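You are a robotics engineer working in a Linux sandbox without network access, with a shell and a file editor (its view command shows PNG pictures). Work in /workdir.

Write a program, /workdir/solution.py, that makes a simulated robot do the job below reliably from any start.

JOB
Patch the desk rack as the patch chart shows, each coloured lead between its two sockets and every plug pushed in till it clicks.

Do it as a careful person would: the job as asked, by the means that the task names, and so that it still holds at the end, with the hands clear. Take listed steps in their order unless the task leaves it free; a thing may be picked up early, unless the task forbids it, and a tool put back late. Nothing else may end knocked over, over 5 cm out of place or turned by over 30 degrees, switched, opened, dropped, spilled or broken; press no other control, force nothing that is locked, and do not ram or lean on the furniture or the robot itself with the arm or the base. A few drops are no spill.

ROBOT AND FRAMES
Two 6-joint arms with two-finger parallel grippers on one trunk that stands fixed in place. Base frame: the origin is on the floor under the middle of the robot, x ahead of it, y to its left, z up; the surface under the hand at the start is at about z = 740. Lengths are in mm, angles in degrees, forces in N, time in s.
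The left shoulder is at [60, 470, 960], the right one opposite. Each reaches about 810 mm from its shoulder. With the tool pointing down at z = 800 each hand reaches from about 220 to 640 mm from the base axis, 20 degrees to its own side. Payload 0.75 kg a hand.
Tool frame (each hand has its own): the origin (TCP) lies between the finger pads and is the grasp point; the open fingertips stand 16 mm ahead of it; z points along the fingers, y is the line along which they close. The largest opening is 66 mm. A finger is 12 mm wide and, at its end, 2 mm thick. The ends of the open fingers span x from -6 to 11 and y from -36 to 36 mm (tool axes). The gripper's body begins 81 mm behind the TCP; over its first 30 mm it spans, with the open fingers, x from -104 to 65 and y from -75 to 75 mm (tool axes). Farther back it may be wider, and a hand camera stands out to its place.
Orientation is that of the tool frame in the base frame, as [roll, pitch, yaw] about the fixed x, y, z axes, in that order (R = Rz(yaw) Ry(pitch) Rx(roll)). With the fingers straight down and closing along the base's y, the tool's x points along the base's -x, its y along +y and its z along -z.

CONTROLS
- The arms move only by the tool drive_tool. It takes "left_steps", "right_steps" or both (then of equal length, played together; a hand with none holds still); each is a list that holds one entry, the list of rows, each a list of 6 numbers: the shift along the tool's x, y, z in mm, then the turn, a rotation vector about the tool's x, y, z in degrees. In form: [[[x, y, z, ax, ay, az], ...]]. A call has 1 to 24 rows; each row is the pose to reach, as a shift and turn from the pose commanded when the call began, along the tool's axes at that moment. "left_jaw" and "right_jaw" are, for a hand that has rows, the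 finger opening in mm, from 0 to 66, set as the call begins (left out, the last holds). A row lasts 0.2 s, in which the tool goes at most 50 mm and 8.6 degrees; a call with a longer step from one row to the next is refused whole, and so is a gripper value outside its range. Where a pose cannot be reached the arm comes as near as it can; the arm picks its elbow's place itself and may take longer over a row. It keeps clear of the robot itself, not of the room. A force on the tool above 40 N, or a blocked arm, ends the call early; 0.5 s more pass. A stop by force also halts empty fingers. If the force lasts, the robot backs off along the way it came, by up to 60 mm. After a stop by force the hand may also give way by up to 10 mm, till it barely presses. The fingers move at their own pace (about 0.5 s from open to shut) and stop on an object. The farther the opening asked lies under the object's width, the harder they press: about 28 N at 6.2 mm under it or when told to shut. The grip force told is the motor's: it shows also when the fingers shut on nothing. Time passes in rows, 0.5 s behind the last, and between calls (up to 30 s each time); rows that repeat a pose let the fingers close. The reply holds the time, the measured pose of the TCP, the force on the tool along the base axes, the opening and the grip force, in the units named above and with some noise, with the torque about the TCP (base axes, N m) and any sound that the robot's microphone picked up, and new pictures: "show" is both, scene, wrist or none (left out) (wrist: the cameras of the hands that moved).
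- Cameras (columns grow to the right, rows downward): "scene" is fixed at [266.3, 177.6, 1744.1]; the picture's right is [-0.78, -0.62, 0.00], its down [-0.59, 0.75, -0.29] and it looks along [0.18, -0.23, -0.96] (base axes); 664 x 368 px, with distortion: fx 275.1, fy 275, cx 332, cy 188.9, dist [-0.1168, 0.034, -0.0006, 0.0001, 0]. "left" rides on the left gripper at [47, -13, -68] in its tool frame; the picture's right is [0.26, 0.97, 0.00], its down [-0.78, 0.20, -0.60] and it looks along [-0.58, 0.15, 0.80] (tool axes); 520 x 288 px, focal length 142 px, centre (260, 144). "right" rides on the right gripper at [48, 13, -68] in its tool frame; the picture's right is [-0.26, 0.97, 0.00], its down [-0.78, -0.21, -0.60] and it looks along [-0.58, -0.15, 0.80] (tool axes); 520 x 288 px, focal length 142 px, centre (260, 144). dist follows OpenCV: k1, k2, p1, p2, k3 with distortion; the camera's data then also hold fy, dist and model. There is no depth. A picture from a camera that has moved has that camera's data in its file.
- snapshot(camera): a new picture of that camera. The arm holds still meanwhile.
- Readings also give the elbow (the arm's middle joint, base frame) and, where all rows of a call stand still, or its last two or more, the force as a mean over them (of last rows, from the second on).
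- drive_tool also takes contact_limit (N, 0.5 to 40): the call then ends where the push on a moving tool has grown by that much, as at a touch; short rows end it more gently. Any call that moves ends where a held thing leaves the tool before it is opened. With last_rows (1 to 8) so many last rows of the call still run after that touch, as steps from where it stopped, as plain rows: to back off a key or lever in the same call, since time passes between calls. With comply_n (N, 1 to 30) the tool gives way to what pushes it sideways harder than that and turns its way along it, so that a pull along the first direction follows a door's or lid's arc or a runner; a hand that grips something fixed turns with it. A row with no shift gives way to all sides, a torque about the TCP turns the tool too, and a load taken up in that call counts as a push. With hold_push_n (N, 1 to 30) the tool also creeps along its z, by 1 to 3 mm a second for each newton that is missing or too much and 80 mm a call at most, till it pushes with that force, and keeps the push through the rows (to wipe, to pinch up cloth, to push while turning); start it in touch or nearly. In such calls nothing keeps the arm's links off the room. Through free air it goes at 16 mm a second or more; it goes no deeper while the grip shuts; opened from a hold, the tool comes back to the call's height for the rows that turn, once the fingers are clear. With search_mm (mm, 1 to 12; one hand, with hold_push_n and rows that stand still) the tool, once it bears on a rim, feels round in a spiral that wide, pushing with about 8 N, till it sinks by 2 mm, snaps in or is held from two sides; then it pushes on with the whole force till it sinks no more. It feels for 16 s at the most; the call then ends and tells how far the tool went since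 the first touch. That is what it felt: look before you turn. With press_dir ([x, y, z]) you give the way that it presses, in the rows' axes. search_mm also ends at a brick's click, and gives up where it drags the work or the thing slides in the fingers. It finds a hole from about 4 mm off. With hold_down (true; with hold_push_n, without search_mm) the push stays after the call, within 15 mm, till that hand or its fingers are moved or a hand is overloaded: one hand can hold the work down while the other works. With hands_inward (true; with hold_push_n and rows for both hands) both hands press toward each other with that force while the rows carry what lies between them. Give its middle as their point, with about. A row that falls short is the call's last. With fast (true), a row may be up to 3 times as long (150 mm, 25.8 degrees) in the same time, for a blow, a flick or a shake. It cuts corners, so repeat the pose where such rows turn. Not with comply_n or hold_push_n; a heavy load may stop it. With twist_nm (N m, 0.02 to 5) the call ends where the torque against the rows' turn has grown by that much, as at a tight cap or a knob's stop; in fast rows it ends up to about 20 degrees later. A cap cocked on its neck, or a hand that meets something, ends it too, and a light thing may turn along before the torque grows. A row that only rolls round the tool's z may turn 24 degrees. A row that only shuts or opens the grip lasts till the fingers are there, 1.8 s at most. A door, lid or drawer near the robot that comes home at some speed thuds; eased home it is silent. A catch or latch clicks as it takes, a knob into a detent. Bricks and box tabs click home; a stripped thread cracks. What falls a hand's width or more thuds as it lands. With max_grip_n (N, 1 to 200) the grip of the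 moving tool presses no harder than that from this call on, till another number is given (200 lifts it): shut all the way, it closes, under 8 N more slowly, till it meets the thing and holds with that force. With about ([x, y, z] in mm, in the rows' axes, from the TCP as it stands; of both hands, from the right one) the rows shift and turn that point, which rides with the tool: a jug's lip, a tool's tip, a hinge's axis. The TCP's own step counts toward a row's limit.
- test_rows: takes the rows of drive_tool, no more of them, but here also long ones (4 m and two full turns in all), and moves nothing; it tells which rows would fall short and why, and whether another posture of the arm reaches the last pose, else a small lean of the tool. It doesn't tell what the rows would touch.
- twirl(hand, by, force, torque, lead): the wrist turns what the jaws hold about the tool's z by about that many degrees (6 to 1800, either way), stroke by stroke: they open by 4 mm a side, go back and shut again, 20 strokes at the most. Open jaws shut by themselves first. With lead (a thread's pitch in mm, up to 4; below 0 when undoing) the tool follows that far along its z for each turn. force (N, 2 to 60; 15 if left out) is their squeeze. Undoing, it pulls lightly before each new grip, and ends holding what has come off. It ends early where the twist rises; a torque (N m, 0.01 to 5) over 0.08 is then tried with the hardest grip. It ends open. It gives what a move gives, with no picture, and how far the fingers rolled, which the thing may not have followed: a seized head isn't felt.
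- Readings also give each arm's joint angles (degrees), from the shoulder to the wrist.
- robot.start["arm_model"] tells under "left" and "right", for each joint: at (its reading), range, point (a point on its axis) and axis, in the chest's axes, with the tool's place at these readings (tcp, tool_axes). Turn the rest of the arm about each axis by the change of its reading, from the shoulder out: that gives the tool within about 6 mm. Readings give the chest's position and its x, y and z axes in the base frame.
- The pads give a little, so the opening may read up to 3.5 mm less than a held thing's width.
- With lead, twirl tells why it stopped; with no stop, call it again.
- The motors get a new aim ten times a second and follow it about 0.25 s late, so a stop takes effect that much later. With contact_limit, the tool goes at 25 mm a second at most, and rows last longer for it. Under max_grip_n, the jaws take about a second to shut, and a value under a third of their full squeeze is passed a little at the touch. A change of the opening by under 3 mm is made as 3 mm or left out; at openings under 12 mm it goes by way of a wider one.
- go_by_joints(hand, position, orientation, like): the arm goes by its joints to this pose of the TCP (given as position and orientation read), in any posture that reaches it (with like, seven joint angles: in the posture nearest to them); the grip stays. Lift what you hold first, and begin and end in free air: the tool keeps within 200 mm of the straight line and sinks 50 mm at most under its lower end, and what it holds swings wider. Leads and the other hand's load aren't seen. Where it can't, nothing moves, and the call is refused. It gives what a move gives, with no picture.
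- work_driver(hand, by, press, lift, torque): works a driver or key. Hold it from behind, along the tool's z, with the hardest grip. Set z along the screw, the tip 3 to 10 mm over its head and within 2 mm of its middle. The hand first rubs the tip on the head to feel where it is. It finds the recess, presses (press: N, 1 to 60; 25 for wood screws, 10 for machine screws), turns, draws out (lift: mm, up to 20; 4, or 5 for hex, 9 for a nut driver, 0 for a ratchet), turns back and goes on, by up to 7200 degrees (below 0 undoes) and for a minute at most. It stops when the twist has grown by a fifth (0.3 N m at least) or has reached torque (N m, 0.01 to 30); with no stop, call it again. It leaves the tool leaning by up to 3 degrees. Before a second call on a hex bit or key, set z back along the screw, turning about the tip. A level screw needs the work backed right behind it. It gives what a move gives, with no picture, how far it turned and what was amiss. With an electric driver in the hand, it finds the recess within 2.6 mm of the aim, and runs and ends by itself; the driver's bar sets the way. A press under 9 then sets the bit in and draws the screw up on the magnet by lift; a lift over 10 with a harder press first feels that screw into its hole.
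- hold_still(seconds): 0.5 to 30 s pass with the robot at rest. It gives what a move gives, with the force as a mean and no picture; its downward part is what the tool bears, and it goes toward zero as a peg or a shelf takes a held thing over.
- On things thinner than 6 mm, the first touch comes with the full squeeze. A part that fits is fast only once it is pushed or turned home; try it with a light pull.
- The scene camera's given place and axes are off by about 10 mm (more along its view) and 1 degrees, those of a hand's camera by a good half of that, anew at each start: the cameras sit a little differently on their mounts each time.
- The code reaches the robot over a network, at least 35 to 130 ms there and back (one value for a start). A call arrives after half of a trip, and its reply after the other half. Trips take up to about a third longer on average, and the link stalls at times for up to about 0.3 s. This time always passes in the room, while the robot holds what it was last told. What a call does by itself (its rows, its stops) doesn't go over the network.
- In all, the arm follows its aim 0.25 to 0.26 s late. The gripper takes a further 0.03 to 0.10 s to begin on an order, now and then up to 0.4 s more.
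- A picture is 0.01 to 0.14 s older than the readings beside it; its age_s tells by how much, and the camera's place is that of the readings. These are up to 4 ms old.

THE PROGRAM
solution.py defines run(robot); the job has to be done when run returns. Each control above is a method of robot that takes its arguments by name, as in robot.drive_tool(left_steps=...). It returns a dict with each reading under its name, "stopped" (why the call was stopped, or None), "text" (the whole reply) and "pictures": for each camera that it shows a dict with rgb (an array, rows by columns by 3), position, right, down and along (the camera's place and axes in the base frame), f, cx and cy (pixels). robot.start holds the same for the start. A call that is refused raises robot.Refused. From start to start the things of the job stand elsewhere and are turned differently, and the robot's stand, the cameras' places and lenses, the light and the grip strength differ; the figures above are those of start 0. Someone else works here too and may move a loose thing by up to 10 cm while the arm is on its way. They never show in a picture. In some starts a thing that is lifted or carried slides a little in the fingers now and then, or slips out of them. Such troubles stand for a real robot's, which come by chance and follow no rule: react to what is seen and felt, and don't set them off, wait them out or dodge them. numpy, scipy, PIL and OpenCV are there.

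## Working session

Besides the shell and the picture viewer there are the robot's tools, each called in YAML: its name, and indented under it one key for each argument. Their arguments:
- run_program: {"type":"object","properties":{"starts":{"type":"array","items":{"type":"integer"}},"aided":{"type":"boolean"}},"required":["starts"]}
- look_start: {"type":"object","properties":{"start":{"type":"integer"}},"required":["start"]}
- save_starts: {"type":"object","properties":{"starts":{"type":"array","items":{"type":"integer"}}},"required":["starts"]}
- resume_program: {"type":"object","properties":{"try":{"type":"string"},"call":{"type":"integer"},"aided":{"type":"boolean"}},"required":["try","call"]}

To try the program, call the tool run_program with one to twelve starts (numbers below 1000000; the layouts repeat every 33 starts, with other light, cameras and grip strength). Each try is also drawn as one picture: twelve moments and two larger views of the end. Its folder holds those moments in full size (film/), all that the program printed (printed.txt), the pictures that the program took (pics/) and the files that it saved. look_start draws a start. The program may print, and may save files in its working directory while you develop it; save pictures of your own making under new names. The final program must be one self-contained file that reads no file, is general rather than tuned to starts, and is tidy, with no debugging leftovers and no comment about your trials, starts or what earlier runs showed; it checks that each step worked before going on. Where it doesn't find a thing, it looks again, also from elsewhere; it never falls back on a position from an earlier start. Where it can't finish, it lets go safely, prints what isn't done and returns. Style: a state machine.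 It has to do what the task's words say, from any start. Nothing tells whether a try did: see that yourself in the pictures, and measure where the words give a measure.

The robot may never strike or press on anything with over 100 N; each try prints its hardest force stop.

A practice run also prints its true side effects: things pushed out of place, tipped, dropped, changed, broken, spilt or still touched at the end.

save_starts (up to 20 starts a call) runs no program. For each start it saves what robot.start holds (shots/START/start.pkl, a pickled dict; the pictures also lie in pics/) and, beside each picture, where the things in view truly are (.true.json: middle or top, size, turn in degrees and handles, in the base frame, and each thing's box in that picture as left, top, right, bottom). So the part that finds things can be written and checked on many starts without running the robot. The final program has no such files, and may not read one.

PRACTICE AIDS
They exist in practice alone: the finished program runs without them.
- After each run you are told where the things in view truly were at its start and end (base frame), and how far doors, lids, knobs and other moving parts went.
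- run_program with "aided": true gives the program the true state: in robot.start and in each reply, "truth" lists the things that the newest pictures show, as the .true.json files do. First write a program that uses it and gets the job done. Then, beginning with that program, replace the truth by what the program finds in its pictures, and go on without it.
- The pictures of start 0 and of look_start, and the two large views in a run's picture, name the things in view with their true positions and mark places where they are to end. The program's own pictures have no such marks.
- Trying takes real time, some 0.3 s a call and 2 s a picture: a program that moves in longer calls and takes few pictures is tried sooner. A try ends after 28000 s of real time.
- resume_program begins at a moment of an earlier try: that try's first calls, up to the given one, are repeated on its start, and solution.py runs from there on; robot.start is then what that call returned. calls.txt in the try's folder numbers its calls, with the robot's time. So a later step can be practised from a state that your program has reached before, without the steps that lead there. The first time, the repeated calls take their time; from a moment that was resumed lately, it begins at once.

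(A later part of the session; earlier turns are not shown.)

```bash
cd /workdir; cat src/m_job.py
```

```text
# ---------------------------------------------------------------- the job

DESK_HEIGHT = 740.0
CARRY_HEIGHT = 64.0      # of a held plug's axis over the desk
HOVER = 55.0            # of the hand over its place for a grip
PATIENCE = 9            # setbacks after which a socket is given up
MOST_STATES = 600

# Places of the TCP for looking: x from the rack's face, y from the robot's middle toward the arm's own side,
# height over the desk, then the tool's yaw and lean.
RACK_VIEWS = ((-190, 250, 210, 0, 60), (-110, 70, 150, 0, 50), (-130, 170, 110, 0, 42), (-100, 300, 120, 0, 45),
              (-130, 130, 190, 0, 55))
CHART_VIEWS = ((0, 150, 305, 0, 88), (-10, 70, 305, 0, 88), (-20, 240, 315, 0, 86), (-50, 130, 330, 0, 85))
DESK_VIEWS = ((-205, 280, 185, -12, 34), (-170, 110, 130, -12, 30), (-250, 300, 200, -12, 22), (-90, 200, 160, 10, 30))
ASIDE = (-205, 420, 200, 0, 34)

# Aims round a socket's middle (y, z), tried one after another while the tip bears on the rim.
AIMS = ((0, 0), (0, 0), (0, -2.2), (0, 2.2), (2.2, 0), (-2.2, 0))


class Job:
    """The state machine: each state is a method that returns the next state, or None at the end."""

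    def __init__(self, robot):
        self.robot = robot
        self.arms = [Arm(robot, hand) for hand in HANDS]
        self.scene = Picture(robot.start["pictures"]["scene"])
        self.chart = {}                 # the colour that belongs in each socket
        self.filled = {}                # the colour that is in each socket
        self.doubtful = set()           # those whose plug is to be looked at
        self.home = set()               # those whose plug was seen to be home since a hand last worked
        self.setbacks = Counter()       # by socket; None counts the others
        self.phantoms = []              # colours and poses of plugs that a closer look didn't bear out
        self.snags = []                 # places where a grip failed
        self.pictures = []              # of the desk, from the latest survey
        self.ends = []                  # how the plugs lay then
        self.under = defaultdict(frozenset)     # for each lead, those that were carried across it
        self.planner = None
        self.arm = self.socket = None   # the arm at work, and the socket that it works for
        self.plug = self.end = self.spot = None    # the plug that it takes, and where to park it if it isn't to go in yet
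        self.grip = self.held = None    # the grip on it, and its pose in the tool frame
        self.roll, self.aims = 0.0, list(AIMS)
        self.states = self.stops = 0

    @property
    def colour(self):
        return self.chart[self.socket]

    def run(self):
        state = self.find_rack
        while state and self.states < MOST_STATES + 30:
            self.states += 1
            try:
                state = state()
            except (Interrupted, np.linalg.LinAlgError) as why:
                self.stops += 1
                state = self.setback(f"{state.__name__} ended early: {why}", self.recover)
        self.report()

    def setback(self, why, state):
        self.setbacks[self.socket] += 1
        print(why if self.socket is None else f"{self.colour} plug for socket {self.socket + 1}: {why}")
        return state

    def report(self):
        missing = [f"{colour} plug in socket {s + 1}" for s, colour in self.chart.items() if s not in self.home]
        if not self.chart:
            print("Not done: nothing is patched, since the rack or its chart wasn't made out.")
        else:
            print("Not done or not confirmed: " + ", ".join(missing) if missing else "All leads are patched.")

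    # ------------------------------------------------------------ getting to know the place

    def travel(self, arm, x, y, z, yaw, lean, jaw=14, show=False):
        place = [x, arm.side * y - arm.errors.origin[1], z]
        arm.go(Pose(place, tool_axes(arm.side * yaw, lean)), jaw=jaw, show=show)

    def view_from(self, arm, view):
        self.travel(arm, *view, show=True)
        picture = arm.look()
        for socket in self.filled:
            mask_plug(picture, in_socket(socket, HOME_DEPTH), True)
        return picture

    def make_room(self, arm, *places):
        """Take the other hand aside if it is near one of these places along the rack."""
        other = self.arms[arm is self.arms[0]]
        if min(other.side * (other.tool.p[1] - y) for y in places) < 230:
            self.travel(other, *ASIDE)

    def find_rack(self):
        """Find the rack in the scene picture, and the hand cameras' true places in their pictures of the fingers."""
        origin = search_rack(self.scene, DESK_HEIGHT)
        camera, _, value, _ = track_rack(self.scene, self.scene.pose.shifted(-origin), np.diag([12, 12, 12, 1, 1, 1]) ** 2)
        origin[:2] = (self.scene.pose @ camera.inv()).p[:2]
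        for arm in self.arms:
            arm.errors = Errors(arm.kinematics, origin, 15)
        if value > 18:
            return self.calibrate
        return self.setback("The rack doesn't show in the scene picture.", self.clear_view)

    def clear_view(self):
        """Take the hands out of the scene camera's way."""
        if self.setbacks[None] > 4:
            return None
        for arm in self.arms:
            arm.glide(arm.route(arm.q, arm.kinematics.place(arm.reading.p + arm.side * 60 * Y + 15 * Z, arm.q)))
        self.scene = Picture(self.robot.snapshot(camera="scene")["pictures"]["scene"])
        return self.find_rack

    def calibrate(self):
        """Let each arm learn its own errors by looking at the rack from several places."""
        for arm in self.arms:
            for shift in (30, 60, 90, None):
                picture = arm.picture()
                if arm.calibrate_mount(picture) or shift is None:
                    break
                arm.slide(arm.tool.shifted(arm.side * shift * Y), jaw=66, show=True)
            arm.look(picture)
        for arm in self.arms:
            self.travel(arm, -200, 330, 230, 0, 30, jaw=66)
        for arm in self.arms:
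            sightings = 0
            for view in RACK_VIEWS:
                if sightings < 3:
                    self.view_from(arm, view)
                    sightings += arm.sees_rack
            self.view_from(arm, DESK_VIEWS[0])
            if sightings < 2:
                return self.setback(f"The {arm.hand} hand's camera doesn't make out the rack.", self.clear_view)
        return self.survey if self.chart else self.read_chart

    def read_chart(self):
        """Look at the chart with one hand after the other, till every dot is clear."""
        odds = 0.0
        for view, arm in product(CHART_VIEWS, self.arms):
            x, y, *rest = view
            odds = odds + read_dots(self.view_from(arm, (x, y + arm.side * arm.errors.origin[1], *rest)))
            self.view_from(arm, DESK_VIEWS[0])
            self.chart = chart_from(odds) or {}
            if self.chart:
                self.planner = Planner(self.arms, self.chart)
                return self.survey
        return self.finish

    def survey(self):
        """Find the plugs that still lie on the desk and choose the next move."""
        self.arm = self.socket = None
        self.stops = 0
        wanted = [s for s in self.chart if s not in self.filled and self.setbacks[s] < PATIENCE]
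        if self.states > MOST_STATES:
            return self.finish
        if self.doubtful or not wanted:
            self.doubtful = self.doubtful or {s for s in self.filled if s not in self.home and self.setbacks[s] < PATIENCE}
            return self.inspect if self.doubtful else self.finish
        loose = self.find_all(Counter(self.chart[s] for s in self.chart if s not in self.filled))
        self.ends = [End(colour, plug(-55 * X)[1], 27 * abs(plug.R[1, 0]), tuple(
            min(grip.cost for grip in plug_grips(arm, self.pictures, colour, plug, self.filled, self.snags))
            for arm in self.arms), None, self.under[colour]) for colour, plug in loose]
        self.ends += [End(colour, SOCKETS[s, 1], 0.0, None, s, self.under[colour]) for s, colour in self.filled.items()]
        step = self.planner.first_step(self.ends, wanted)
        if step is None:
            self.setbacks.update(3 * wanted)
            self.phantoms.clear()
            return self.setback("No plug that is still wanted shows on the desk.", self.survey)
        k, self.socket, self.spot = step
        self.plug, self.end = loose[k][1], self.ends[k]
        return self.approach if self.choose_grip(self.arms, self.pictures) else self.survey

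    def find_all(self, needed):
        """The colours and poses of the loose plugs, from as many views as it takes to find those needed."""
        self.pictures = [self.view_from(arm, DESK_VIEWS[0]) for arm in self.arms]
        for view in DESK_VIEWS[1:] + (None,):
            loose = [(colour, plug) for colour, count in needed.items() for plug in find_loose(
                self.pictures, colour, count, [pose for name, pose in self.phantoms if name == colour])]
            if len(loose) == sum(needed.values()) or view is None:
                return loose
            for arm in self.arms:
                self.pictures.append(self.view_from(arm, view))
                self.travel(arm, *DESK_VIEWS[0])

    # ------------------------------------------------------------ taking a plug up

    def choose_grip(self, arms, pictures):
        """Settle the grip on the chosen plug, and so the arm. Returns whether there is one."""
        self.grip = best_grip(arms, pictures, self.colour, self.plug, self.socket, self.spot, self.filled, self.snags)
        if self.grip is None:
            self.snags.append(self.plug(-50 * X))
            return self.setback("there is no room for the hand", False)
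        self.arm = self.grip.arm
        return True

    def approach(self):
        """Look at the plug from above it, and settle the grip on what that shows."""
        arm, tool = self.arm, self.plug @ self.grip.pose
        self.make_room(arm, tool.p[1], SOCKETS[self.socket, 1] if self.spot is None else self.spot)
        arm.go(tool.shifted(HOVER * Z), work=tool, jaw=66, show=True)
        picture = arm.look()
        seen = locate_plug(picture, self.plug, self.colour)
        if seen is None:
            self.phantoms.append((self.colour, self.plug))
            return self.survey
        self.plug = resting(seen)
        if not self.choose_grip([arm], [picture]):
            return self.survey
        return self.drag if self.grip.obstruction >= BURIED else self.grasp

    def drag(self):
        """Pull a plug out from under what covers it, by a free part of its cable."""
        arm = self.arm
        self.home.clear()
        behind = self.plug(-130 * X)
        views = [Pose([x, behind[1], z], tool_axes(0, 24)) for x, z in ((-200, 110), (-190, 135), (-160, 135))]
        arm.go(min(views, key=lambda view: arm.posture(view)[0] >= HOPELESS), jaw=66, show=True)
        picture = arm.look()
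        tool = cable_grip(arm, picture, self.colour, self.plug, self.filled, self.snags)
        if tool is None:
            return self.grasp
        self.setbacks[self.socket] += 1
        arm.go(tool.shifted(HOVER * Z), tool.shifted(14 * Z), work=tool, jaw=OPENING)
        arm.slide(tool.shifted(-0.7 * Z), pace=4, learn=False)
        arm.relax(jaw=0, rows=6)
        if not 2 < arm.width < 8:
            self.snags.append(tool.p * [1, 1, 0] + PLUG_HEIGHT * Z)
            return self.setback(f"the fingers shut to {arm.width} mm on its cable", self.withdraw)
        raised = arm.tool.shifted(2 * Z)
        arm.slide(raised, raised.shifted(way_out(arm, picture, tool, self.colour, self.plug, self.filled)), pace=6, learn=False)
        return self.withdraw

    def grasp(self):
        """Go down round the plug and shut the fingers."""
        arm, grip = self.arm, self.grip
        self.home.clear()
        tool = off_desk(self.plug @ grip.pose)
        arm.go(tool.shifted(HOVER * Z), tool.shifted(16 * Z), work=tool, jaw=OPENING, show=True)
        seen = recognise_plug(arm.look(), self.plug, self.colour, [3, 3, 1.5, 0.1, 2, 3])
        if seen.likeness < 0.45 or seen.agreeing < 20:
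            return self.miss("it isn't where it was")
        plug = resting(seen.plug)
        tool = off_desk(plug @ grip.pose)
        arm.slide(tool.shifted(14 * Z), tool, pace=4, learn=False)
        if arm.tool.p[2] > tool.p[2] + 1.0:
            arm.slide(tool.shifted(-0.7 * Z), learn=False)
        picture = arm.look()
        mask_plug(picture, plug, False)
        seen = recognise_plug(picture, plug, self.colour, [2, 2, 1.2, 0.1, 2, 2])
        held = arm.tool.inv() @ (seen.plug if seen.agreeing > 20 else plug)
        if abs(held(-grip.behind * X)[1]) > 6 or bite(as_held(held)) < max(bite(as_held(grip.pose.inv())) - 3, 1.5):
            return self.miss("the fingers don't get down round it")
        arm.relax(jaw=0, rows=6)
        if not 10 < arm.width < 14.5:
            return self.miss(f"the fingers shut to {arm.width} mm")
        self.held = as_held(held, centred=True)
        self.phantoms.clear()
        return self.lift

    def miss(self, why):
        self.snags.append(self.plug(-self.grip.behind * X))
        return self.setback(why, self.withdraw)

    def lift(self):
        """Take the plug out from under whatever is above it, and up."""
        arm = self.arm
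        raised = arm.tool.shifted(4 * Z)
        free = raised.shifted(way_up(arm.tool, self.held, self.filled))
        arm.slide(raised, free, free.shifted((CARRY_HEIGHT - free(self.held(-50 * X))[2]) * Z), pace=9, show=True)
        if not self.see_held():
            return self.setback("it isn't in the fingers", self.withdraw)
        return self.carry if self.spot is None and self.grip.handy else self.lay_down

    def see_held(self):
        """Measure how the plug sits in the fingers. Returns whether it is there."""
        arm = self.arm
        picture, prior = arm.look(), arm.tool @ self.held
        mask_plug(picture, prior, False)
        seen = recognise_plug(picture, prior, self.colour, [3, 0.4, 2, 0.1, 5, 0.7])
        if seen.agreeing < 54:
            wide = recognise_plug(picture, prior, self.colour, [10, 0.6, 4, 0.1, 14, 1.5])
            seen = max(seen, wide, key=lambda sighting: sighting.agreeing)
        if seen.likeness > 0.45 and seen.agreeing > 25:
            self.held = as_held(arm.tool.inv() @ seen.plug)
        return 8 < arm.width < 14.5 and seen.likeness > 0.3

    def note_crossings(self, y):
        """Keep in mind which leads the held plug goes across on its way to y along the rack."""
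        here = self.arm.tool(self.held(-55 * X))[1]
        for end in self.ends:
            if end.colour != self.colour and (end.y - here) * (end.y - y) < 0:
                self.under[end.colour] |= {self.colour}

    def lay_down(self):
        """Put the plug on a clear part of the desk: at its parking spot, else about where it came from."""
        self.setbacks[self.socket] += 0.5
        self.planner.parked[self.colour] += 1
        y = self.plug(-55 * X)[1] if self.spot is None else self.spot
        yaw = springing(self.end, y, self.ends) if self.end else 0.0
        tool = free_spot(self.arm, self.pictures, self.colour, self.plug, self.held, y, yaw, self.filled)
        if tool is None:
            return self.put_back
        self.note_crossings(y)
        return self.set_down(tool)

    def put_back(self):
        """Put the plug down where it came from."""
        place = level(self.plug)
        return self.set_down(off_desk(place.shifted(min(-25 - place.p[0], 0) * X) @ self.held.inv()))

    def set_down(self, tool):
        arm = self.arm
        self.make_room(arm, tool.p[1])
        arm.go(tool.shifted((CARRY_HEIGHT - PLUG_HEIGHT) * Z), work=tool, pace=20)
        arm.slide(tool.shifted(0.7 * Z), pace=7, learn=False)
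        self.held = None
        arm.relax(jaw=widest_opening(arm.tool, self.filled), rows=4)
        return self.withdraw

    def withdraw(self):
        """Open the fingers and take the hand up."""
        arm = self.arm
        self.held = None
        if arm.width < OPENING - 3:
            arm.relax(jaw=OPENING, rows=4)
        clear = arm.tool.shifted(-30 * arm.tool.R[:, 2])
        arm.slide(clear, clear.shifted(max(95 - clear.p[2], 0) * Z), pace=12)
        return self.survey

    # ------------------------------------------------------------ plugging it in

    def goal(self, depth):
        """The tool's pose with the held plug's tip that far into the socket."""
        return in_socket(self.socket, depth, self.roll).shifted(np.r_[0, self.aims[0]]) @ self.held.inv()

    def tip(self):
        """Where the held plug's tip is, from the mouth of its socket."""
        return self.arm.tool(self.held.p) - SOCKETS[self.socket]

    def fits(self):
        """Whether the plug is held so that the hand can push it home."""
        tool = self.goal(HOME_DEPTH + 1)
        return crowding(tool, set(self.filled) - {self.socket}) + self.arm.posture(tool)[0] < 15

    def carry(self):
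        """Bring the plug in front of its socket."""
        arm, socket = self.arm, self.socket
        cost, self.roll = best_roll(arm, self.held, socket, self.filled)
        if cost > AWKWARD + 3:
            return self.lay_down
        self.aims = list(AIMS)
        self.note_crossings(SOCKETS[socket, 1])
        above = self.goal(-26).shifted((CARRY_HEIGHT - SOCKETS[socket, 2]) * Z)
        arm.go(above, self.goal(-20), work=self.goal(HOME_DEPTH), pace=20, show=True)
        return self.enter

    def enter(self):
        """Line the tip up with the socket and feed it in."""
        arm = self.arm
        for depth in (-11, -4, None):
            if not self.see_held():
                return self.setback("it has left the fingers", self.withdraw)
            if not self.fits():
                return self.back_out
            if depth is not None:
                arm.slide(self.goal(depth), pace=3, show=True)
        arm.settle(self.goal(-2.5), self.held.p, np.array([0.25, 1, 1]), 0.9)
        arm.slide(self.goal(8), pace=2, learn=False)
        return self.push if self.tip()[0] > 5.2 else self.back_out

    def back_out(self):
        """Draw the plug back, to try the next aim or, when none is left, a new grip."""
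        arm = self.arm
        arm.relax()
        arm.slide(arm.tool.shifted(-max(self.tip()[0] + 18, 0) * X), pace=4, show=True, learn=False)
        self.filled.pop(self.socket, None)
        self.doubtful.discard(self.socket)
        if len(self.aims) > 1 and self.fits():
            self.aims.pop(0)
            return self.enter
        arm.slide(arm.tool.shifted(-10 * X + (CARRY_HEIGHT - SOCKETS[0, 2]) * Z))
        return self.setback("it doesn't go in", self.lay_down)

    def push(self):
        """Push harder and harder along the socket's axis till the plug clicks."""
        arm = self.arm
        arm.clicked = False
        self.filled[self.socket] = self.colour
        self.doubtful.add(self.socket)
        for force in (5, 9, 13, 16, 18.5, 21, 23.5, 26, 28, 30, 32):
            arm.press(self.goal(min(self.tip()[0] + 1, HOME_DEPTH + 1)), self.held(-self.grip.behind * X), force)
            depth = self.tip()[0]
            if arm.clicked or (force >= 18 and depth < 12) or depth > HOME_DEPTH + 3 or arm.force[0] < -32:
                break
        return self.release if arm.clicked or self.tip()[0] > 14 else self.back_out

    def release(self):
        """Let go of the plug and see whether it is home."""
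        arm, socket = self.arm, self.socket
        self.held = None
        arm.relax()
        arm.relax(jaw=OPENING, rows=4)
        arm.slide(arm.tool.shifted(-30 * arm.tool.R[:, 2]), pace=8, show=True)
        plug = self.plug_in(arm.look(), socket)
        if arm.clicked and plug and self.is_home(plug, socket):
            self.doubtful.remove(socket)
        return self.withdraw

    # ------------------------------------------------------------ checking and mending

    def plug_in(self, picture, socket):
        """The plug that a picture shows in a socket, however deep, or None."""
        sightings = [recognise_plug(picture, in_socket(socket, depth), self.chart[socket], spread)
                     for depth, spread in ((HOME_DEPTH - 2, [4, 1, 1, 0.1, 1.5, 1.5]), (12, [6, 2, 2, 0.1, 5, 4]))]
        seen = sightings[sightings[1].agreeing > sightings[0].agreeing + 8]
        there = np.linalg.norm(seen.plug.p[1:] - SOCKETS[socket, 1:]) < 9 and seen.plug.p[0] > SOCKETS[socket, 0]
        return seen.plug if there and seen.likeness > 0.4 and seen.agreeing > 25 else None

    def is_home(self, plug, socket):
        return plug(-40 * X)[0] + 40 - SOCKETS[socket, 0] > HOME_DEPTH - 1.9

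    def inspect(self):
        """Look at a plug in its socket: it may be home, want another push, or have come out."""
        socket = self.socket = min(self.doubtful)
        views = [(arm, Pose([x, SOCKETS[socket, 1] + arm.side * aside, 105], tool_axes(0, 30, -arm.side * roll)), cost)
                 for arm in self.arms
                 for x, aside, roll, cost in ((-50, 0, 10, 0), (-40, 20, 25, 1), (-65, -20, -10, 1.5), (-60, 40, 35, 2))]
        for arm, pose, _ in sorted(views, key=lambda view: view[0].posture(view[1])[0] + view[2])[:3]:
            self.arm = arm
            self.make_room(arm, pose.p[1])
            arm.go(pose, jaw=66, show=True)
            plug = self.plug_in(arm.look(), socket)
            if plug:
                break
        self.doubtful.remove(socket)
        if plug is None:
            del self.filled[socket]
            return self.setback("it isn't in its socket", self.survey)
        if not self.is_home(plug, socket):
            self.plug, self.end, self.spot = plug, None, None
            return self.setback("it isn't home", self.regrip if self.setbacks[socket] < PATIENCE else self.survey)
        self.home.add(socket)
        return self.inspect if self.doubtful else self.survey

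    def regrip(self):
        """Take a plug that is partly in by the taper at its rear, which can't slip through the fingers."""
        behind, plug = 73.0, self.plug
        held = as_held(grip_pose(behind, 30).inv())
        options = [(*best_roll(arm, held, self.socket, self.filled), arm) for arm in self.arms]
        cost, self.roll, arm = min(options, key=lambda option: option[0])
        if cost >= HOPELESS:
            return self.setback("no hand reaches it", self.survey)
        self.travel(self.arm, *DESK_VIEWS[0])
        self.arm, self.grip = arm, Grip(cost, 0.0, arm, held.inv(), behind, True)
        self.make_room(arm, SOCKETS[self.socket, 1])
        self.home.clear()
        for away in (70, 22, 0):
            tool = Pose(plug.p, rot(unrot(plug.R) * [0, 1, 1]) @ rot(self.roll * X)) @ held.inv()
            if away > 50:
                arm.go(tool.shifted(-away * tool.R[:, 2]), work=tool, jaw=OPENING, show=True)
            else:
                arm.slide(tool.shifted(-away * tool.R[:, 2]), pace=6, show=True)
            picture = arm.look()
            mask_plug(picture, plug, False)
            plug = self.plug_in(picture, self.socket) or plug
        arm.relax(jaw=0, rows=6)
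        if not 8 < arm.width < 14.5:
            return self.setback(f"the fingers shut to {arm.width} mm", self.withdraw)
        self.held, self.aims = as_held(arm.tool.inv() @ plug, centred=True), list(AIMS)
        return self.push

    def recover(self):
        """After a move that ended early: bring a plug that is still held to a safe place, or take the hand up."""
        if self.arm is None:
            return self.survey if self.chart else self.clear_view
        arm = self.arm
        if self.held is None:
            return self.withdraw
        holding = arm.width > 2 and self.stops < 4
        depth, *aside = self.tip()
        if np.linalg.norm(aside) < 12 and depth > -12:
            return self.back_out if holding and (depth < 14 or self.socket not in self.filled) else self.withdraw
        return self.put_back if holding else self.withdraw

    def finish(self):
        """Take both hands away from the work."""
        self.arm = self.socket = None
        for arm in self.arms:
            self.travel(arm, *DESK_VIEWS[0])
        return None


def run(robot):
    Job(robot).run()
```

```bash
cd /workdir; cat src/j_grips.py src/k_plan.py
```

```text
# ---------------------------------------------------------------- grips

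OPENING = 24.0
GRIP_PLACES = {42.0: 0.0, 49.0: 0.15, 57.0: 0.4, 66.0: 0.6, 72.0: 1.0}     # behind the tip, with their costs
AWKWARD = 5.0       # the cost from which on a plug is better laid down and taken anew
BURIED = 3.0        # the cost of what is in the way from which on a plug is first pulled out by its cable

# Lean and turn of the hand, and their cost; a grip that costs AWKWARD or more can't push a plug in.
GRIP_STYLES = ((30, 0, 0.0), (24, 0, 0.2), (10, 0, AWKWARD), (10, 180, AWKWARD + 1))

# The pose is the tool's, in the frame of what it takes.
Grip = namedtuple("Grip", "cost obstruction arm pose behind handy")


def hand_points(opening):
    """Points on and between the fingers and on the gripper's body, in the tool frame."""
    fingers = [(x, share * (opening / 2 + 1.9 + 0.4 * t), 16 - t)
               for t in (0, 8, 16, 26, 38, 50) for x in (-1.2 - 0.35 * t, 3.5 - 0.07 * t, 8.5 + 0.21 * t)
               for share in np.linspace(-1, 1, 13)]
    body = [*product((-104, -75), (-25, -8, 8, 25), (-81, -111)), *product((-20, 20), (-75, -55, 55, 75), [-81]),
            *product([65], (-30, 30), [-68])]
    return np.array(fingers + body, float)


HAND_POINTS = hand_points(OPENING)


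def intrusion(points, filled, margin):
    """How far points reach into a margin round the plugs in these sockets and their stiff cable ends, or under them."""
    x, y, z = points.T
    depths = [np.minimum(np.minimum(radius - np.abs(y - SOCKETS[socket, 1]), radius + SOCKETS[socket, 2] - z), x + length)
              for socket in filled for radius, length in ((6.5, 60.0), (3.0, 98.0))]
    return max(np.max(depths) + margin, 0.0) if depths else 0.0


def crowding(tool, filled):
    """The cost of a tool pose for coming close to plugs in their sockets, to the rack or to the desk."""
    points = tool(HAND_POINTS)
    x, _, z = points.T
    if np.minimum(x + 5, RACK_TOP + 5 - z).max() > 0 or z[HAND_POINTS[:, 2] < -60].min() < 10:
        return HOPELESS
    depth = intrusion(points, filled, 4.0)
    return (depth / 3) ** 2 + 20 * (depth > 5.5)


def widest_opening(tool, filled):
    """How far the fingers can open at a pose without meeting plugs in their sockets."""
    return next((opening for opening in (50, 42, 34) if not intrusion(tool(hand_points(opening)), filled, 2.0)), OPENING)


def grip_pose(behind, lean, roll=0.0, turn=0.0):
    """The tool's pose in the frame of a plug that lies on the desk, with the open fingertips just off the desk."""
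    axes = tool_axes(turn, lean, roll)
    lowest = (HAND_POINTS[HAND_POINTS[:, 2] == 16] @ axes.T)[:, 2].min()
    reach = (0.3 - PLUG_HEIGHT - lowest) / np.cos(np.radians(roll))
    contact = np.array([3.0, 0, (reach + 3.0 * np.sin(np.radians(lean))) / np.cos(np.radians(lean))])
    return Pose(-behind * X - axes @ contact, axes)


def off_desk(tool):
    """The tool's pose, raised if need be till the fingertips clear the desk."""
    return tool.shifted(max(0.3 - tool(HAND_POINTS)[:, 2].min(), 0) * Z)


def as_held(plug, centred=False):
    """A plug's pose in the tool frame, rolled about its own axis till its y lies along the line of the jaws."""
    keep = np.array([1, not centred, 1])
    axis = unit(plug.R[:, 0] * keep)
    up = unit(np.cross(axis, -Y * np.sign(axis[0])))
    return Pose(plug.p * keep, np.stack([axis, np.cross(up, axis), up], 1))


def bite(held):
    """How far the fingertips reach past the axis of a held plug."""
    return -held.inv()([(-1.2, 0, 16), (8.5, 0, 16)])[:, 2].min()


def best_roll(arm, held, socket, filled):
    """The least cost of pushing a held plug home in a socket, and the roll about its axis that has it."""
    options = []
    for roll in -arm.side * np.array([0, -10, 10, 18, 26, 33, 40]):
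        tool = in_socket(socket, HOME_DEPTH + 1, roll) @ held.inv()
        options.append((arm.posture(tool)[0] + crowding(tool, set(filled) - {socket}) + (roll / 32) ** 2, roll))
    return min(options)


def way_up(tool, held, filled):
    """The least shift along the desk after which the hand and its plug can rise freely."""
    body = (tool @ held)(-np.arange(0, 100, 5)[:, None] * X)

    def cost(shift):
        return (max(body[:, 0].max() + shift[0] + 18, 0) ** 2 / 9 + (intrusion(body + shift, filled, 10.0) / 2) ** 2
                + crowding(tool.shifted(shift), filled) + np.hypot(shift[0], 1.5 * shift[1]) / 25)

    return min(np.array(list(product(range(0, -101, -5), (0, -8, 8, -16, 16), [0]))), key=cost)


def clutter(pictures, points, colours, own=None):
    """How surely a lead of these colours covers each point, in the picture that shows it freest.

    own gives the colour of the lead that is to be taken, and points along its part that doesn't count."""
    values = [np.full(len(points), np.nan)]
    for picture in pictures:
        uv = picture.project(picture.camera, points)
        counts = True
        if own:
            sight = unit(points - picture.camera.p)
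            counts = np.linalg.norm(np.cross(own[1][:, None] - picture.camera.p, sight), axis=-1).min(0) > 9.5
        value = sum(picture.paint_at(PAINT[name], uv) * (counts if own and name in (own[0], "white") else 1)
                    for name in colours)
        values.append(np.where(picture.free(uv, 0), value, np.nan))
    values = np.fmin.reduce(values)
    return np.maximum(np.where(np.isnan(values), 0.0, values) - 0.3, 0).mean()


def patch(xs, half_width, z):
    return np.array(list(product(xs, np.arange(-half_width, half_width + 0.1, 1.5), [z])))


def hindrance(pictures, place, own, raised, snags):
    """The cost of a grip for what lies where the fingertips go, what hangs where the fingers lean, and grips that failed."""
    below = clutter(pictures, place(patch(np.arange(-8, 8.1, 2), 15, -1.5)), LEAD_COLOURS, own)
    above = clutter(pictures, place(patch(np.arange(-26, 0, 2), 18, 17)), raised, own)
    return 25 * below + 15 * above + 3.5 * sum(np.exp(-(np.linalg.norm(place.p - snag) / 11) ** 2) for snag in snags)


def grips_at(arm, thing, behind, obstruction, filled):
    """For each style, the best grip that far behind the origin of a thing."""
    for lean, turn, extra in GRIP_STYLES:
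        grips = []
        for roll in (0, -7, 7, -13, 13):
            pose = grip_pose(behind, lean, roll, turn)
            in_the_way = min(obstruction + crowding(thing @ pose, filled), 2.5 * BURIED)
            cost = arm.posture(thing @ pose)[0] + (roll / 11) ** 2 + extra + GRIP_PLACES.get(behind, 0) + in_the_way
            grips.append(Grip(cost, in_the_way, arm, pose, behind, extra < AWKWARD))
        yield min(grips, key=lambda grip: grip.cost)


def plug_grips(arm, pictures, colour, plug, filled, snags):
    """The ways for an arm to take a plug; filled gives the colours in the sockets."""
    own = colour, plug(-np.arange(0, 125, 4)[:, None] * X)
    across = clutter(pictures, plug(patch(np.r_[-78:-65:2, -49:-28:2], 3, 6)), [name for name in LEAD_COLOURS if name != colour])
    grips = []
    for behind in GRIP_PLACES:
        obstruction = 30 * across + hindrance(pictures, plug @ Pose(-behind * X), own, set(filled.values()), snags)
        grips += grips_at(arm, plug, behind, obstruction, filled)
    return grips


def trace_cable(picture, colour, plug):
    """Points 8 mm apart along the cable that leaves a plug, as far as it lies on the desk, and how surely each shows."""
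    bends = np.radians([-20, -10, 0, 10, 20])
    paths = plug([[(-88.0, y, 0)] for y in (-6, -3, 0, 3, 6)]) * [1, 1, 0] + 3 * Z
    angles, scores = np.full(5, np.radians(yaw_of(plug) + 180)), -0.3 * np.abs(np.arange(-2, 3))
    for _ in range(17):
        angles = (angles[:, None] + bends).ravel()
        paths = np.repeat(paths, len(bends), 0)
        ends = paths[:, -1] + 8 * np.stack([np.cos(angles), np.sin(angles), 0 * angles], 1)
        paths = np.concatenate([paths, ends[:, None]], 1)
        uv = picture.project(picture.camera, ends)
        shows = sample(cv2.blur(picture.paints[PAINT[colour]], (3, 3)), uv) * picture.free(uv, 0)
        scores = (scores[:, None] - 2.5 * bends ** 2).ravel() + shows
        keep = np.argsort(-scores)[:400]
        paths, angles, scores = paths[keep], angles[keep], scores[keep]
    uv = picture.project(picture.camera, paths[0])
    return paths[0], picture.paint_at(PAINT[colour], uv) * picture.free(uv, 0)


def cable_grip(arm, picture, colour, plug, filled, snags):
    """The tool's pose for taking a plug's cable at a free place, or None."""
    points, shows = trace_cable(picture, colour, plug)
    best = HOPELESS / 4, None
    for k in range(2, len(points) - 2):
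        along = points[k - 1] - points[k + 1]
        place = Pose([*points[k, :2], PLUG_HEIGHT], rot(np.degrees(np.arctan2(along[1], along[0])) * Z))
        if shows[k - 1:k + 2].mean() > 0.6 and place.p[0] > DESK_FRONT + 55:
            obstruction = hindrance([picture], place, (colour, points), set(filled.values()), snags)
            for grip in grips_at(arm, place, 0.0, obstruction, filled):
                cost = 0.3 * grip.cost + grip.obstruction + k / 8
                best = min(best, (cost, place @ grip.pose), key=lambda entry: entry[0])
    return best[1]


def way_out(arm, picture, tool, colour, plug, filled):
    """The pull on a cable after which its plug, trailing behind, lies freest."""
    middle = plug(-50 * X)
    distance = np.linalg.norm(tool.p - middle)
    others = [name for name in LEAD_COLOURS if name != colour]

    def cost(pull):
        end = tool.p + pull
        axis = unit(middle - end) * [1, 1, 0]
        after = Pose([*(end + (distance + 50) * axis)[:2], PLUG_HEIGHT], rot(np.degrees(np.arctan2(axis[1], axis[0])) * Z))
        way = np.linspace(tool.p, end, 10)[:, None] * [1, 1, 0] + patch([0], 12, 5)
        return (arm.posture(tool.shifted(pull))[0] / 3 + sum(3 * np.exp(-((after(-55 * X)[1] - SOCKETS[s, 1]) / 30) ** 2) for s in filled)
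                + 25 * clutter([picture], after(patch(np.arange(-85, 0, 4), 12, 0)), others)
                + 25 * clutter([picture], way.reshape(-1, 3), others) + crowding(tool.shifted(pull), filled)
                + max(DESK_FRONT + 25 - end[0], 0) / 5 + max(after.p[0] - plug.p[0] + 45, 0) / 10
                + 1 - unit(pull) @ unit(tool.p - middle))

    return min((length * heading(yaw) for length in (50, 70, 90) for yaw in range(90, 271, 15)), key=cost)


# ---------------------------------------------------------------- the order of work

def find_loose(pictures, colour, count, phantoms):
    """The likeliest plugs of a colour in some pictures, less likely where none was found on a closer look."""
    found = []
    for picture in pictures:
        for likeness, plug in find_plugs(picture, colour):
            found.append((likeness - 0.2 * sum(same_place(plug, other) for other in phantoms), level(plug)))
    plugs = []
    for likeness, plug in sorted(found, key=lambda entry: -entry[0]):
        if likeness > 0.4 and not any(overlap(plug, other) for other in plugs):
            plugs.append(plug)
    return plugs[:count]


def overlap(plug, other):
    middle = other.inv()(plug(-52 * X)) + 52 * X
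    return abs(middle[0]) < 32 and abs(middle[1]) < 10


def same_place(plug, other):
    return np.linalg.norm(plug.p - other.p) < 15 and plug.R[:, 0] @ other.R[:, 0] > 0.9


def lying_at(y, x=-50.0, yaw=0.0):
    """A plug on the desk with its tip at x and the middle of its barrel at y."""
    return Pose([x, y + 55 * heading(yaw)[1], PLUG_HEIGHT], rot(yaw * Z))


def springing(end, y, ends):
    """The heading to which its cable turns a plug that lies at y: a lead is a springy hairpin."""
    for mate in ends:
        if mate.colour == end.colour and mate is not end:
            opening = y - mate.y - copysign(HAIRPIN, end.y - mate.y)
            return np.clip(opening * (0.2 if mate.socket is None else 0.42), -58, 58)
    return 0.0


def free_spot(arm, pictures, colour, plug, held, y, yaw, filled):
    """The tool's pose for laying a held plug on a clear part of the desk, about at y and with that heading, or None."""
    own = colour, plug(-np.arange(0, 160, 5)[:, None] * X)
    best = HOPELESS, None
    for x, aside, turn in product((-50, -35, -70, -95), (0, -10, 10, -25, 25), (0, -15, 15, -45, 45, -80, 80)):
        spot = lying_at(y + aside, x - abs(yaw) / 2, yaw + turn)
        cost = abs(x + 50) / 50 + abs(aside) / 20 + abs(turn) / 30
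        if cost < best[0]:
            cost += 25 * clutter(pictures, spot(patch(np.arange(-80, 1, 8), 18, -1.5)), LEAD_COLOURS, own)
            cost += sum(4 * np.exp(-((y + aside - SOCKETS[s, 1]) / 27) ** 2) for s in filled)
        for roll in (0, -10, 10, -20, 20) if cost < best[0] else ():
            tool = off_desk(spot @ Pose(0 * Z, rot(roll * X)) @ held.inv())
            best = min(best, (cost + arm.posture(tool)[0] + crowding(tool, filled) + (roll / 25) ** 2, tool),
                       key=lambda entry: entry[0])
    return best[1]


def best_grip(arms, pictures, colour, plug, socket, spot, filled, snags):
    """The best grip on a plug that is to go into a socket or, if a spot is given, to be parked there."""
    best = np.inf, None
    for grip in sorted((grip for arm in arms for grip in plug_grips(arm, pictures, colour, plug, filled, snags)),
                       key=lambda grip: grip.cost):
        if grip.cost >= best[0]:
            break
        if spot is not None:
            onward = min(0.5 * grip.arm.posture(lying_at(spot) @ grip.pose)[0], 2 * AWKWARD)
        elif grip.handy:
            onward = min(best_roll(grip.arm, as_held(grip.pose.inv()), socket, filled)[0], AWKWARD)
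        else:
            onward = 0.0
        best = min(best, (grip.cost + onward, grip), key=lambda entry: entry[0])
    return best[1] if best[0] < HOPELESS else None


# A plug, for the planner: the middle and half the extent of its barrel along the rack, each arm's cost of
# taking it, its socket once it is in one, and the leads that were carried across it.
End = namedtuple("End", "colour y half taking socket under")

# Moves (each a plug, its socket and its parking spot), their cost, how the plugs lie after them, and the leads they patch.
Way = namedtuple("Way", "moves cost ends leads")


class Planner:
    """Finds the order in which no plug comes to lie under another and no lead is hooked round another.

    It goes lead by lead and reckons along the rack alone. A plug that lies in front of a socket that is
    needed goes first, into a socket of its own or to a parking spot."""

    SLIPPING, TWIST, PARKING, TANGLE, HOOK = 0.5, 0.8, 1.2, 6.0, 20.0

    def __init__(self, arms, chart):
        self.arms, self.chart = arms, chart
        self.span = {colour: np.ptp([SOCKETS[s, 1] for s in chart if chart[s] == colour]) for colour in chart.values()}
        self.parked = Counter()     # how often each lead's plugs were laid down
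        self.wanted = []            # the sockets that are still to be filled
        self.lead = None            # the one that is being worked on

    @lru_cache(None)
    def taking(self, y):
        return tuple(min(grip.cost for grip in grips_at(arm, lying_at(y), 49.0, 0.0, {})) for arm in self.arms)

    @lru_cache(None)
    def pushing(self, socket, neighbours):
        return tuple(min(best_roll(arm, as_held(grip_pose(behind, 30).inv()), socket, neighbours)[0] + GRIP_PLACES[behind]
                         for behind in (49.0, 66.0)) for arm in self.arms)

    def open_sockets(self, ends, colour):
        return [s for s in self.wanted if self.chart[s] == colour and all(end.socket != s for end in ends)]

    @staticmethod
    def covering(end, ends, lanes=()):
        """The cost of taking a loose plug, for the plugs that are over it or close beside it, or will be in some lanes."""
        cost = 0.0
        for y in [other.y for other in ends if other.socket is not None] + list(lanes):
            cost += 25 * exp(-(max(abs(end.y - y) - 0.2 * end.half, 0) / 24) ** 2)
        for other in ends:
            if other.socket is None and other is not end:
                cost += 3 * exp(-(max(abs(end.y - other.y) - 0.5 * (end.half + other.half), 0) / 18) ** 2)
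        return cost

    def best(self, ways, count, lanes=(), colour=None):
        """The ways that promise most, no two with a like outcome, if a lead of this colour is going to fill these lanes."""
        def outlook(way):
            return way.cost + sum(self.covering(end, way.ends, () if end.colour == colour else lanes)
                                  for end in way.ends if end.socket is None)

        outcomes = {}
        for way in sorted(ways, key=outlook):
            outcomes.setdefault(frozenset((end.colour, round(end.y / 45 + 0.2)) for end in way.ends), way)
        return list(outcomes.values())[:count]

    def lying(self, end, y, far):
        """A loose plug as it lies at y, that far from its partner."""
        return end._replace(y=y, half=min(max(far - 70, 0) / 5, 22), taking=self.taking(round(y / 20) * 20))

    def crossing(self, ends, end, y, socket):
        """The cost of carrying a plug across other leads on its way to y."""
        lead = [mate for mate in ends if mate.colour == end.colour]
        above = frozenset().union(*(mate.under for mate in lead))
        cost, may_slip = 0.0, socket is not None and any(mate.socket is not None for mate in lead)
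        for colour in {other.colour for other in ends if (other.y - end.y) * (other.y - y) < 0} - {end.colour}:
            loose = sum(other.socket is None for other in ends if other.colour == colour)
            cost += loose * (self.TWIST if socket is not None else self.TANGLE / 2)
            if colour in above:
                # Only a lead that ends up tighter than the one above it draws itself out from under that.
                tighter = self.span[end.colour] > max(self.span[colour], CABLE_LENGTH / 2)
                cost += self.SLIPPING if may_slip and tighter and not loose else self.HOOK
                may_slip = False
        return cost

    def shift(self, ends, k, y, socket=None):
        """What it costs to carry plug k to y, apart from the arm's strain, and how the plugs lie then."""
        end, after = ends[k], list(ends)
        cost = self.covering(end, ends) + self.crossing(ends, end, y, socket)
        after[k] = self.lying(end, y, 0)._replace(socket=socket)
        for j, other in enumerate(ends):
            passed = j != k and (other.y - end.y) * (other.y - y) < 0
            if passed:
                after[j] = other._replace(under=other.under | {end.colour})
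            if j != k and other.colour == end.colour:
                far = abs(y - other.y)
                cost += passed * (self.TANGLE if end.colour in end.under else self.TWIST)
                if other.socket is None and far > 30:
                    kept = min(max(far, 60), 178) if socket is not None else min(far, 270)
                    trails = y + copysign(kept, other.y - y)
                    drawn = max(far - kept, 0) / 60
                    cost += drawn ** 2 + min(drawn, 0.5) * self.covering(other, ends)
                    cost += self.HOOK * any((third.y - other.y) * (third.y - trails) < 0 for third in ends if third is not end)
                    cost += passed * (socket is not None) * far / 100
                    if abs(kept - far) > 5 or kept > 100:
                        after[j] = self.lying(after[j], trails, kept)
                elif other.socket is not None and socket is None:
                    cost += (max(far - 125, 0) / 12) ** 2 + (max(55 - far, 0) / 10) ** 2
                    after[k] = self.lying(end, y, far + 2 * HAIRPIN * passed)
        return cost, tuple(after)

    def parkings(self, way, k, spots):
        """A way goes on with plug k being parked at one of some spots; its partner goes ahead where that is in the way."""
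        end = way.ends[k]
        socket = next(s for s in self.chart if self.chart[s] == end.colour and all(e.socket != s for e in way.ends))
        for y in spots:
            cost, ends, steps = way.cost, way.ends, [(k, socket, y)]
            side = copysign(1, y - end.y)
            for j, other in enumerate(ends):
                if j != k and other.colour == end.colour and other.socket is None:
                    if 0 < side * (other.y - end.y) < side * (y - end.y) + 36:
                        steps.insert(0, (j, socket, y + HAIRPIN * side))
            if abs(steps[0][2]) < SEAMS[0] + 70:
                for j, _, spot in steps:
                    extra, after = self.shift(ends, j, spot)
                    cost += self.PARKING + max(self.parked[end.colour] - 2, 0) ** 2 / 2 + abs(spot - ends[j].y) / 300 + extra
                    cost += min(a + 0.5 * b for a, b in zip(ends[j].taking, after[j].taking))
                    cost += sum(4 * exp(-((other.y - spot) / 42) ** 2) for other in after
                                if other.socket is None and other.colour != end.colour)
                    ends = after
                yield Way(way.moves + steps, cost, ends, way.leads)

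    def clearings(self, way, lanes, plugs, colour, may_seat):
        """A way goes on with some of these plugs being taken out of the lanes that a lead needs."""
        ways = [way]
        for j in plugs:
            for way in list(ways):
                other = way.ends[j]
                if other.socket is None and min(abs(other.y - lane) for lane in lanes) - other.half < 44:
                    spots = [lane + step for lane in lanes for step in (-122, -55, 55, 122)]
                    ways += self.parkings(way, j, [y for y in spots if 14 < abs(y - other.y) < 270
                                                   and min(abs(y - lane) for lane in lanes) > 50])
                    for socket in self.open_sockets(way.ends, other.colour) if may_seat else ():
                        ways += self.seatings(way, j, socket)
            ways = self.best(ways, 5, lanes, colour)
        return ways

    def seatings(self, way, k, socket):
        """A way goes on with plug k being put into a socket; if no arm can do that well, it is moved a little first."""
        lane, end = float(SOCKETS[socket, 1]), way.ends[k]
        pushing = self.pushing(socket, tuple(sorted(
            other.socket for other in way.ends if other.socket is not None and abs(other.socket - socket) == 1)))

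        def strain(plug):
            return min(a + b for a, b in zip(plug.taking, pushing))

        ways = self.clearings(way, [lane], [j for j in range(len(way.ends)) if j != k], None, False)
        if strain(end) > min(pushing) + AWKWARD:
            ways += self.parkings(way, k, [end.y + step for step in (-90, -45, 0, 45, 90)])
        for moves, cost, ends, leads in ways:
            extra, after = self.shift(ends, k, lane, socket)
            yield Way(moves + [(k, socket, None)], cost + extra + min(strain(ends[k]), 20.0), after, leads)

    def completions(self, way, colour):
        """A way goes on with the plugs of one lead being put into their sockets."""
        lanes = [float(SOCKETS[s, 1]) for s in self.open_sockets(way.ends, colour)]
        own = [k for k, end in enumerate(way.ends) if end.colour == colour and end.socket is None]
        if not lanes or not own:
            return [way]
        way = way._replace(cost=way.cost + 0.6 * (not way.leads and colour != self.lead), leads=way.leads + [colour])
        ways = self.clearings(way, lanes, [j for j in range(len(way.ends)) if j not in own], colour, True)
        for _ in range(min(len(own), len(lanes))):
            ways = self.best([longer for way in ways for k in own if way.ends[k].socket is None
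                              for socket in self.open_sockets(way.ends, colour) for longer in self.seatings(way, k, socket)], 8)
        return ways

    def first_step(self, ends, wanted):
        """The plug to be moved first, its socket and, if it is only to be parked, its spot; None if nothing can be done."""
        self.wanted = wanted
        colours = sorted({self.chart[s] for s in wanted})
        plans = {frozenset(): [Way([], 0.0, tuple(ends), [])]}
        for _ in colours:
            longer = defaultdict(list)
            for (done, ways), colour in product(plans.items(), colours):
                for way in ways if colour not in done else ():
                    longer[done | {colour}] += self.completions(way, colour)
            plans = {done: self.best(ways, 4) for done, ways in longer.items()}
        self.plan = plans[frozenset(colours)][0]
        if not self.plan.moves:
            return None
        self.lead = self.plan.leads[0]
        return self.plan.moves[0]
```

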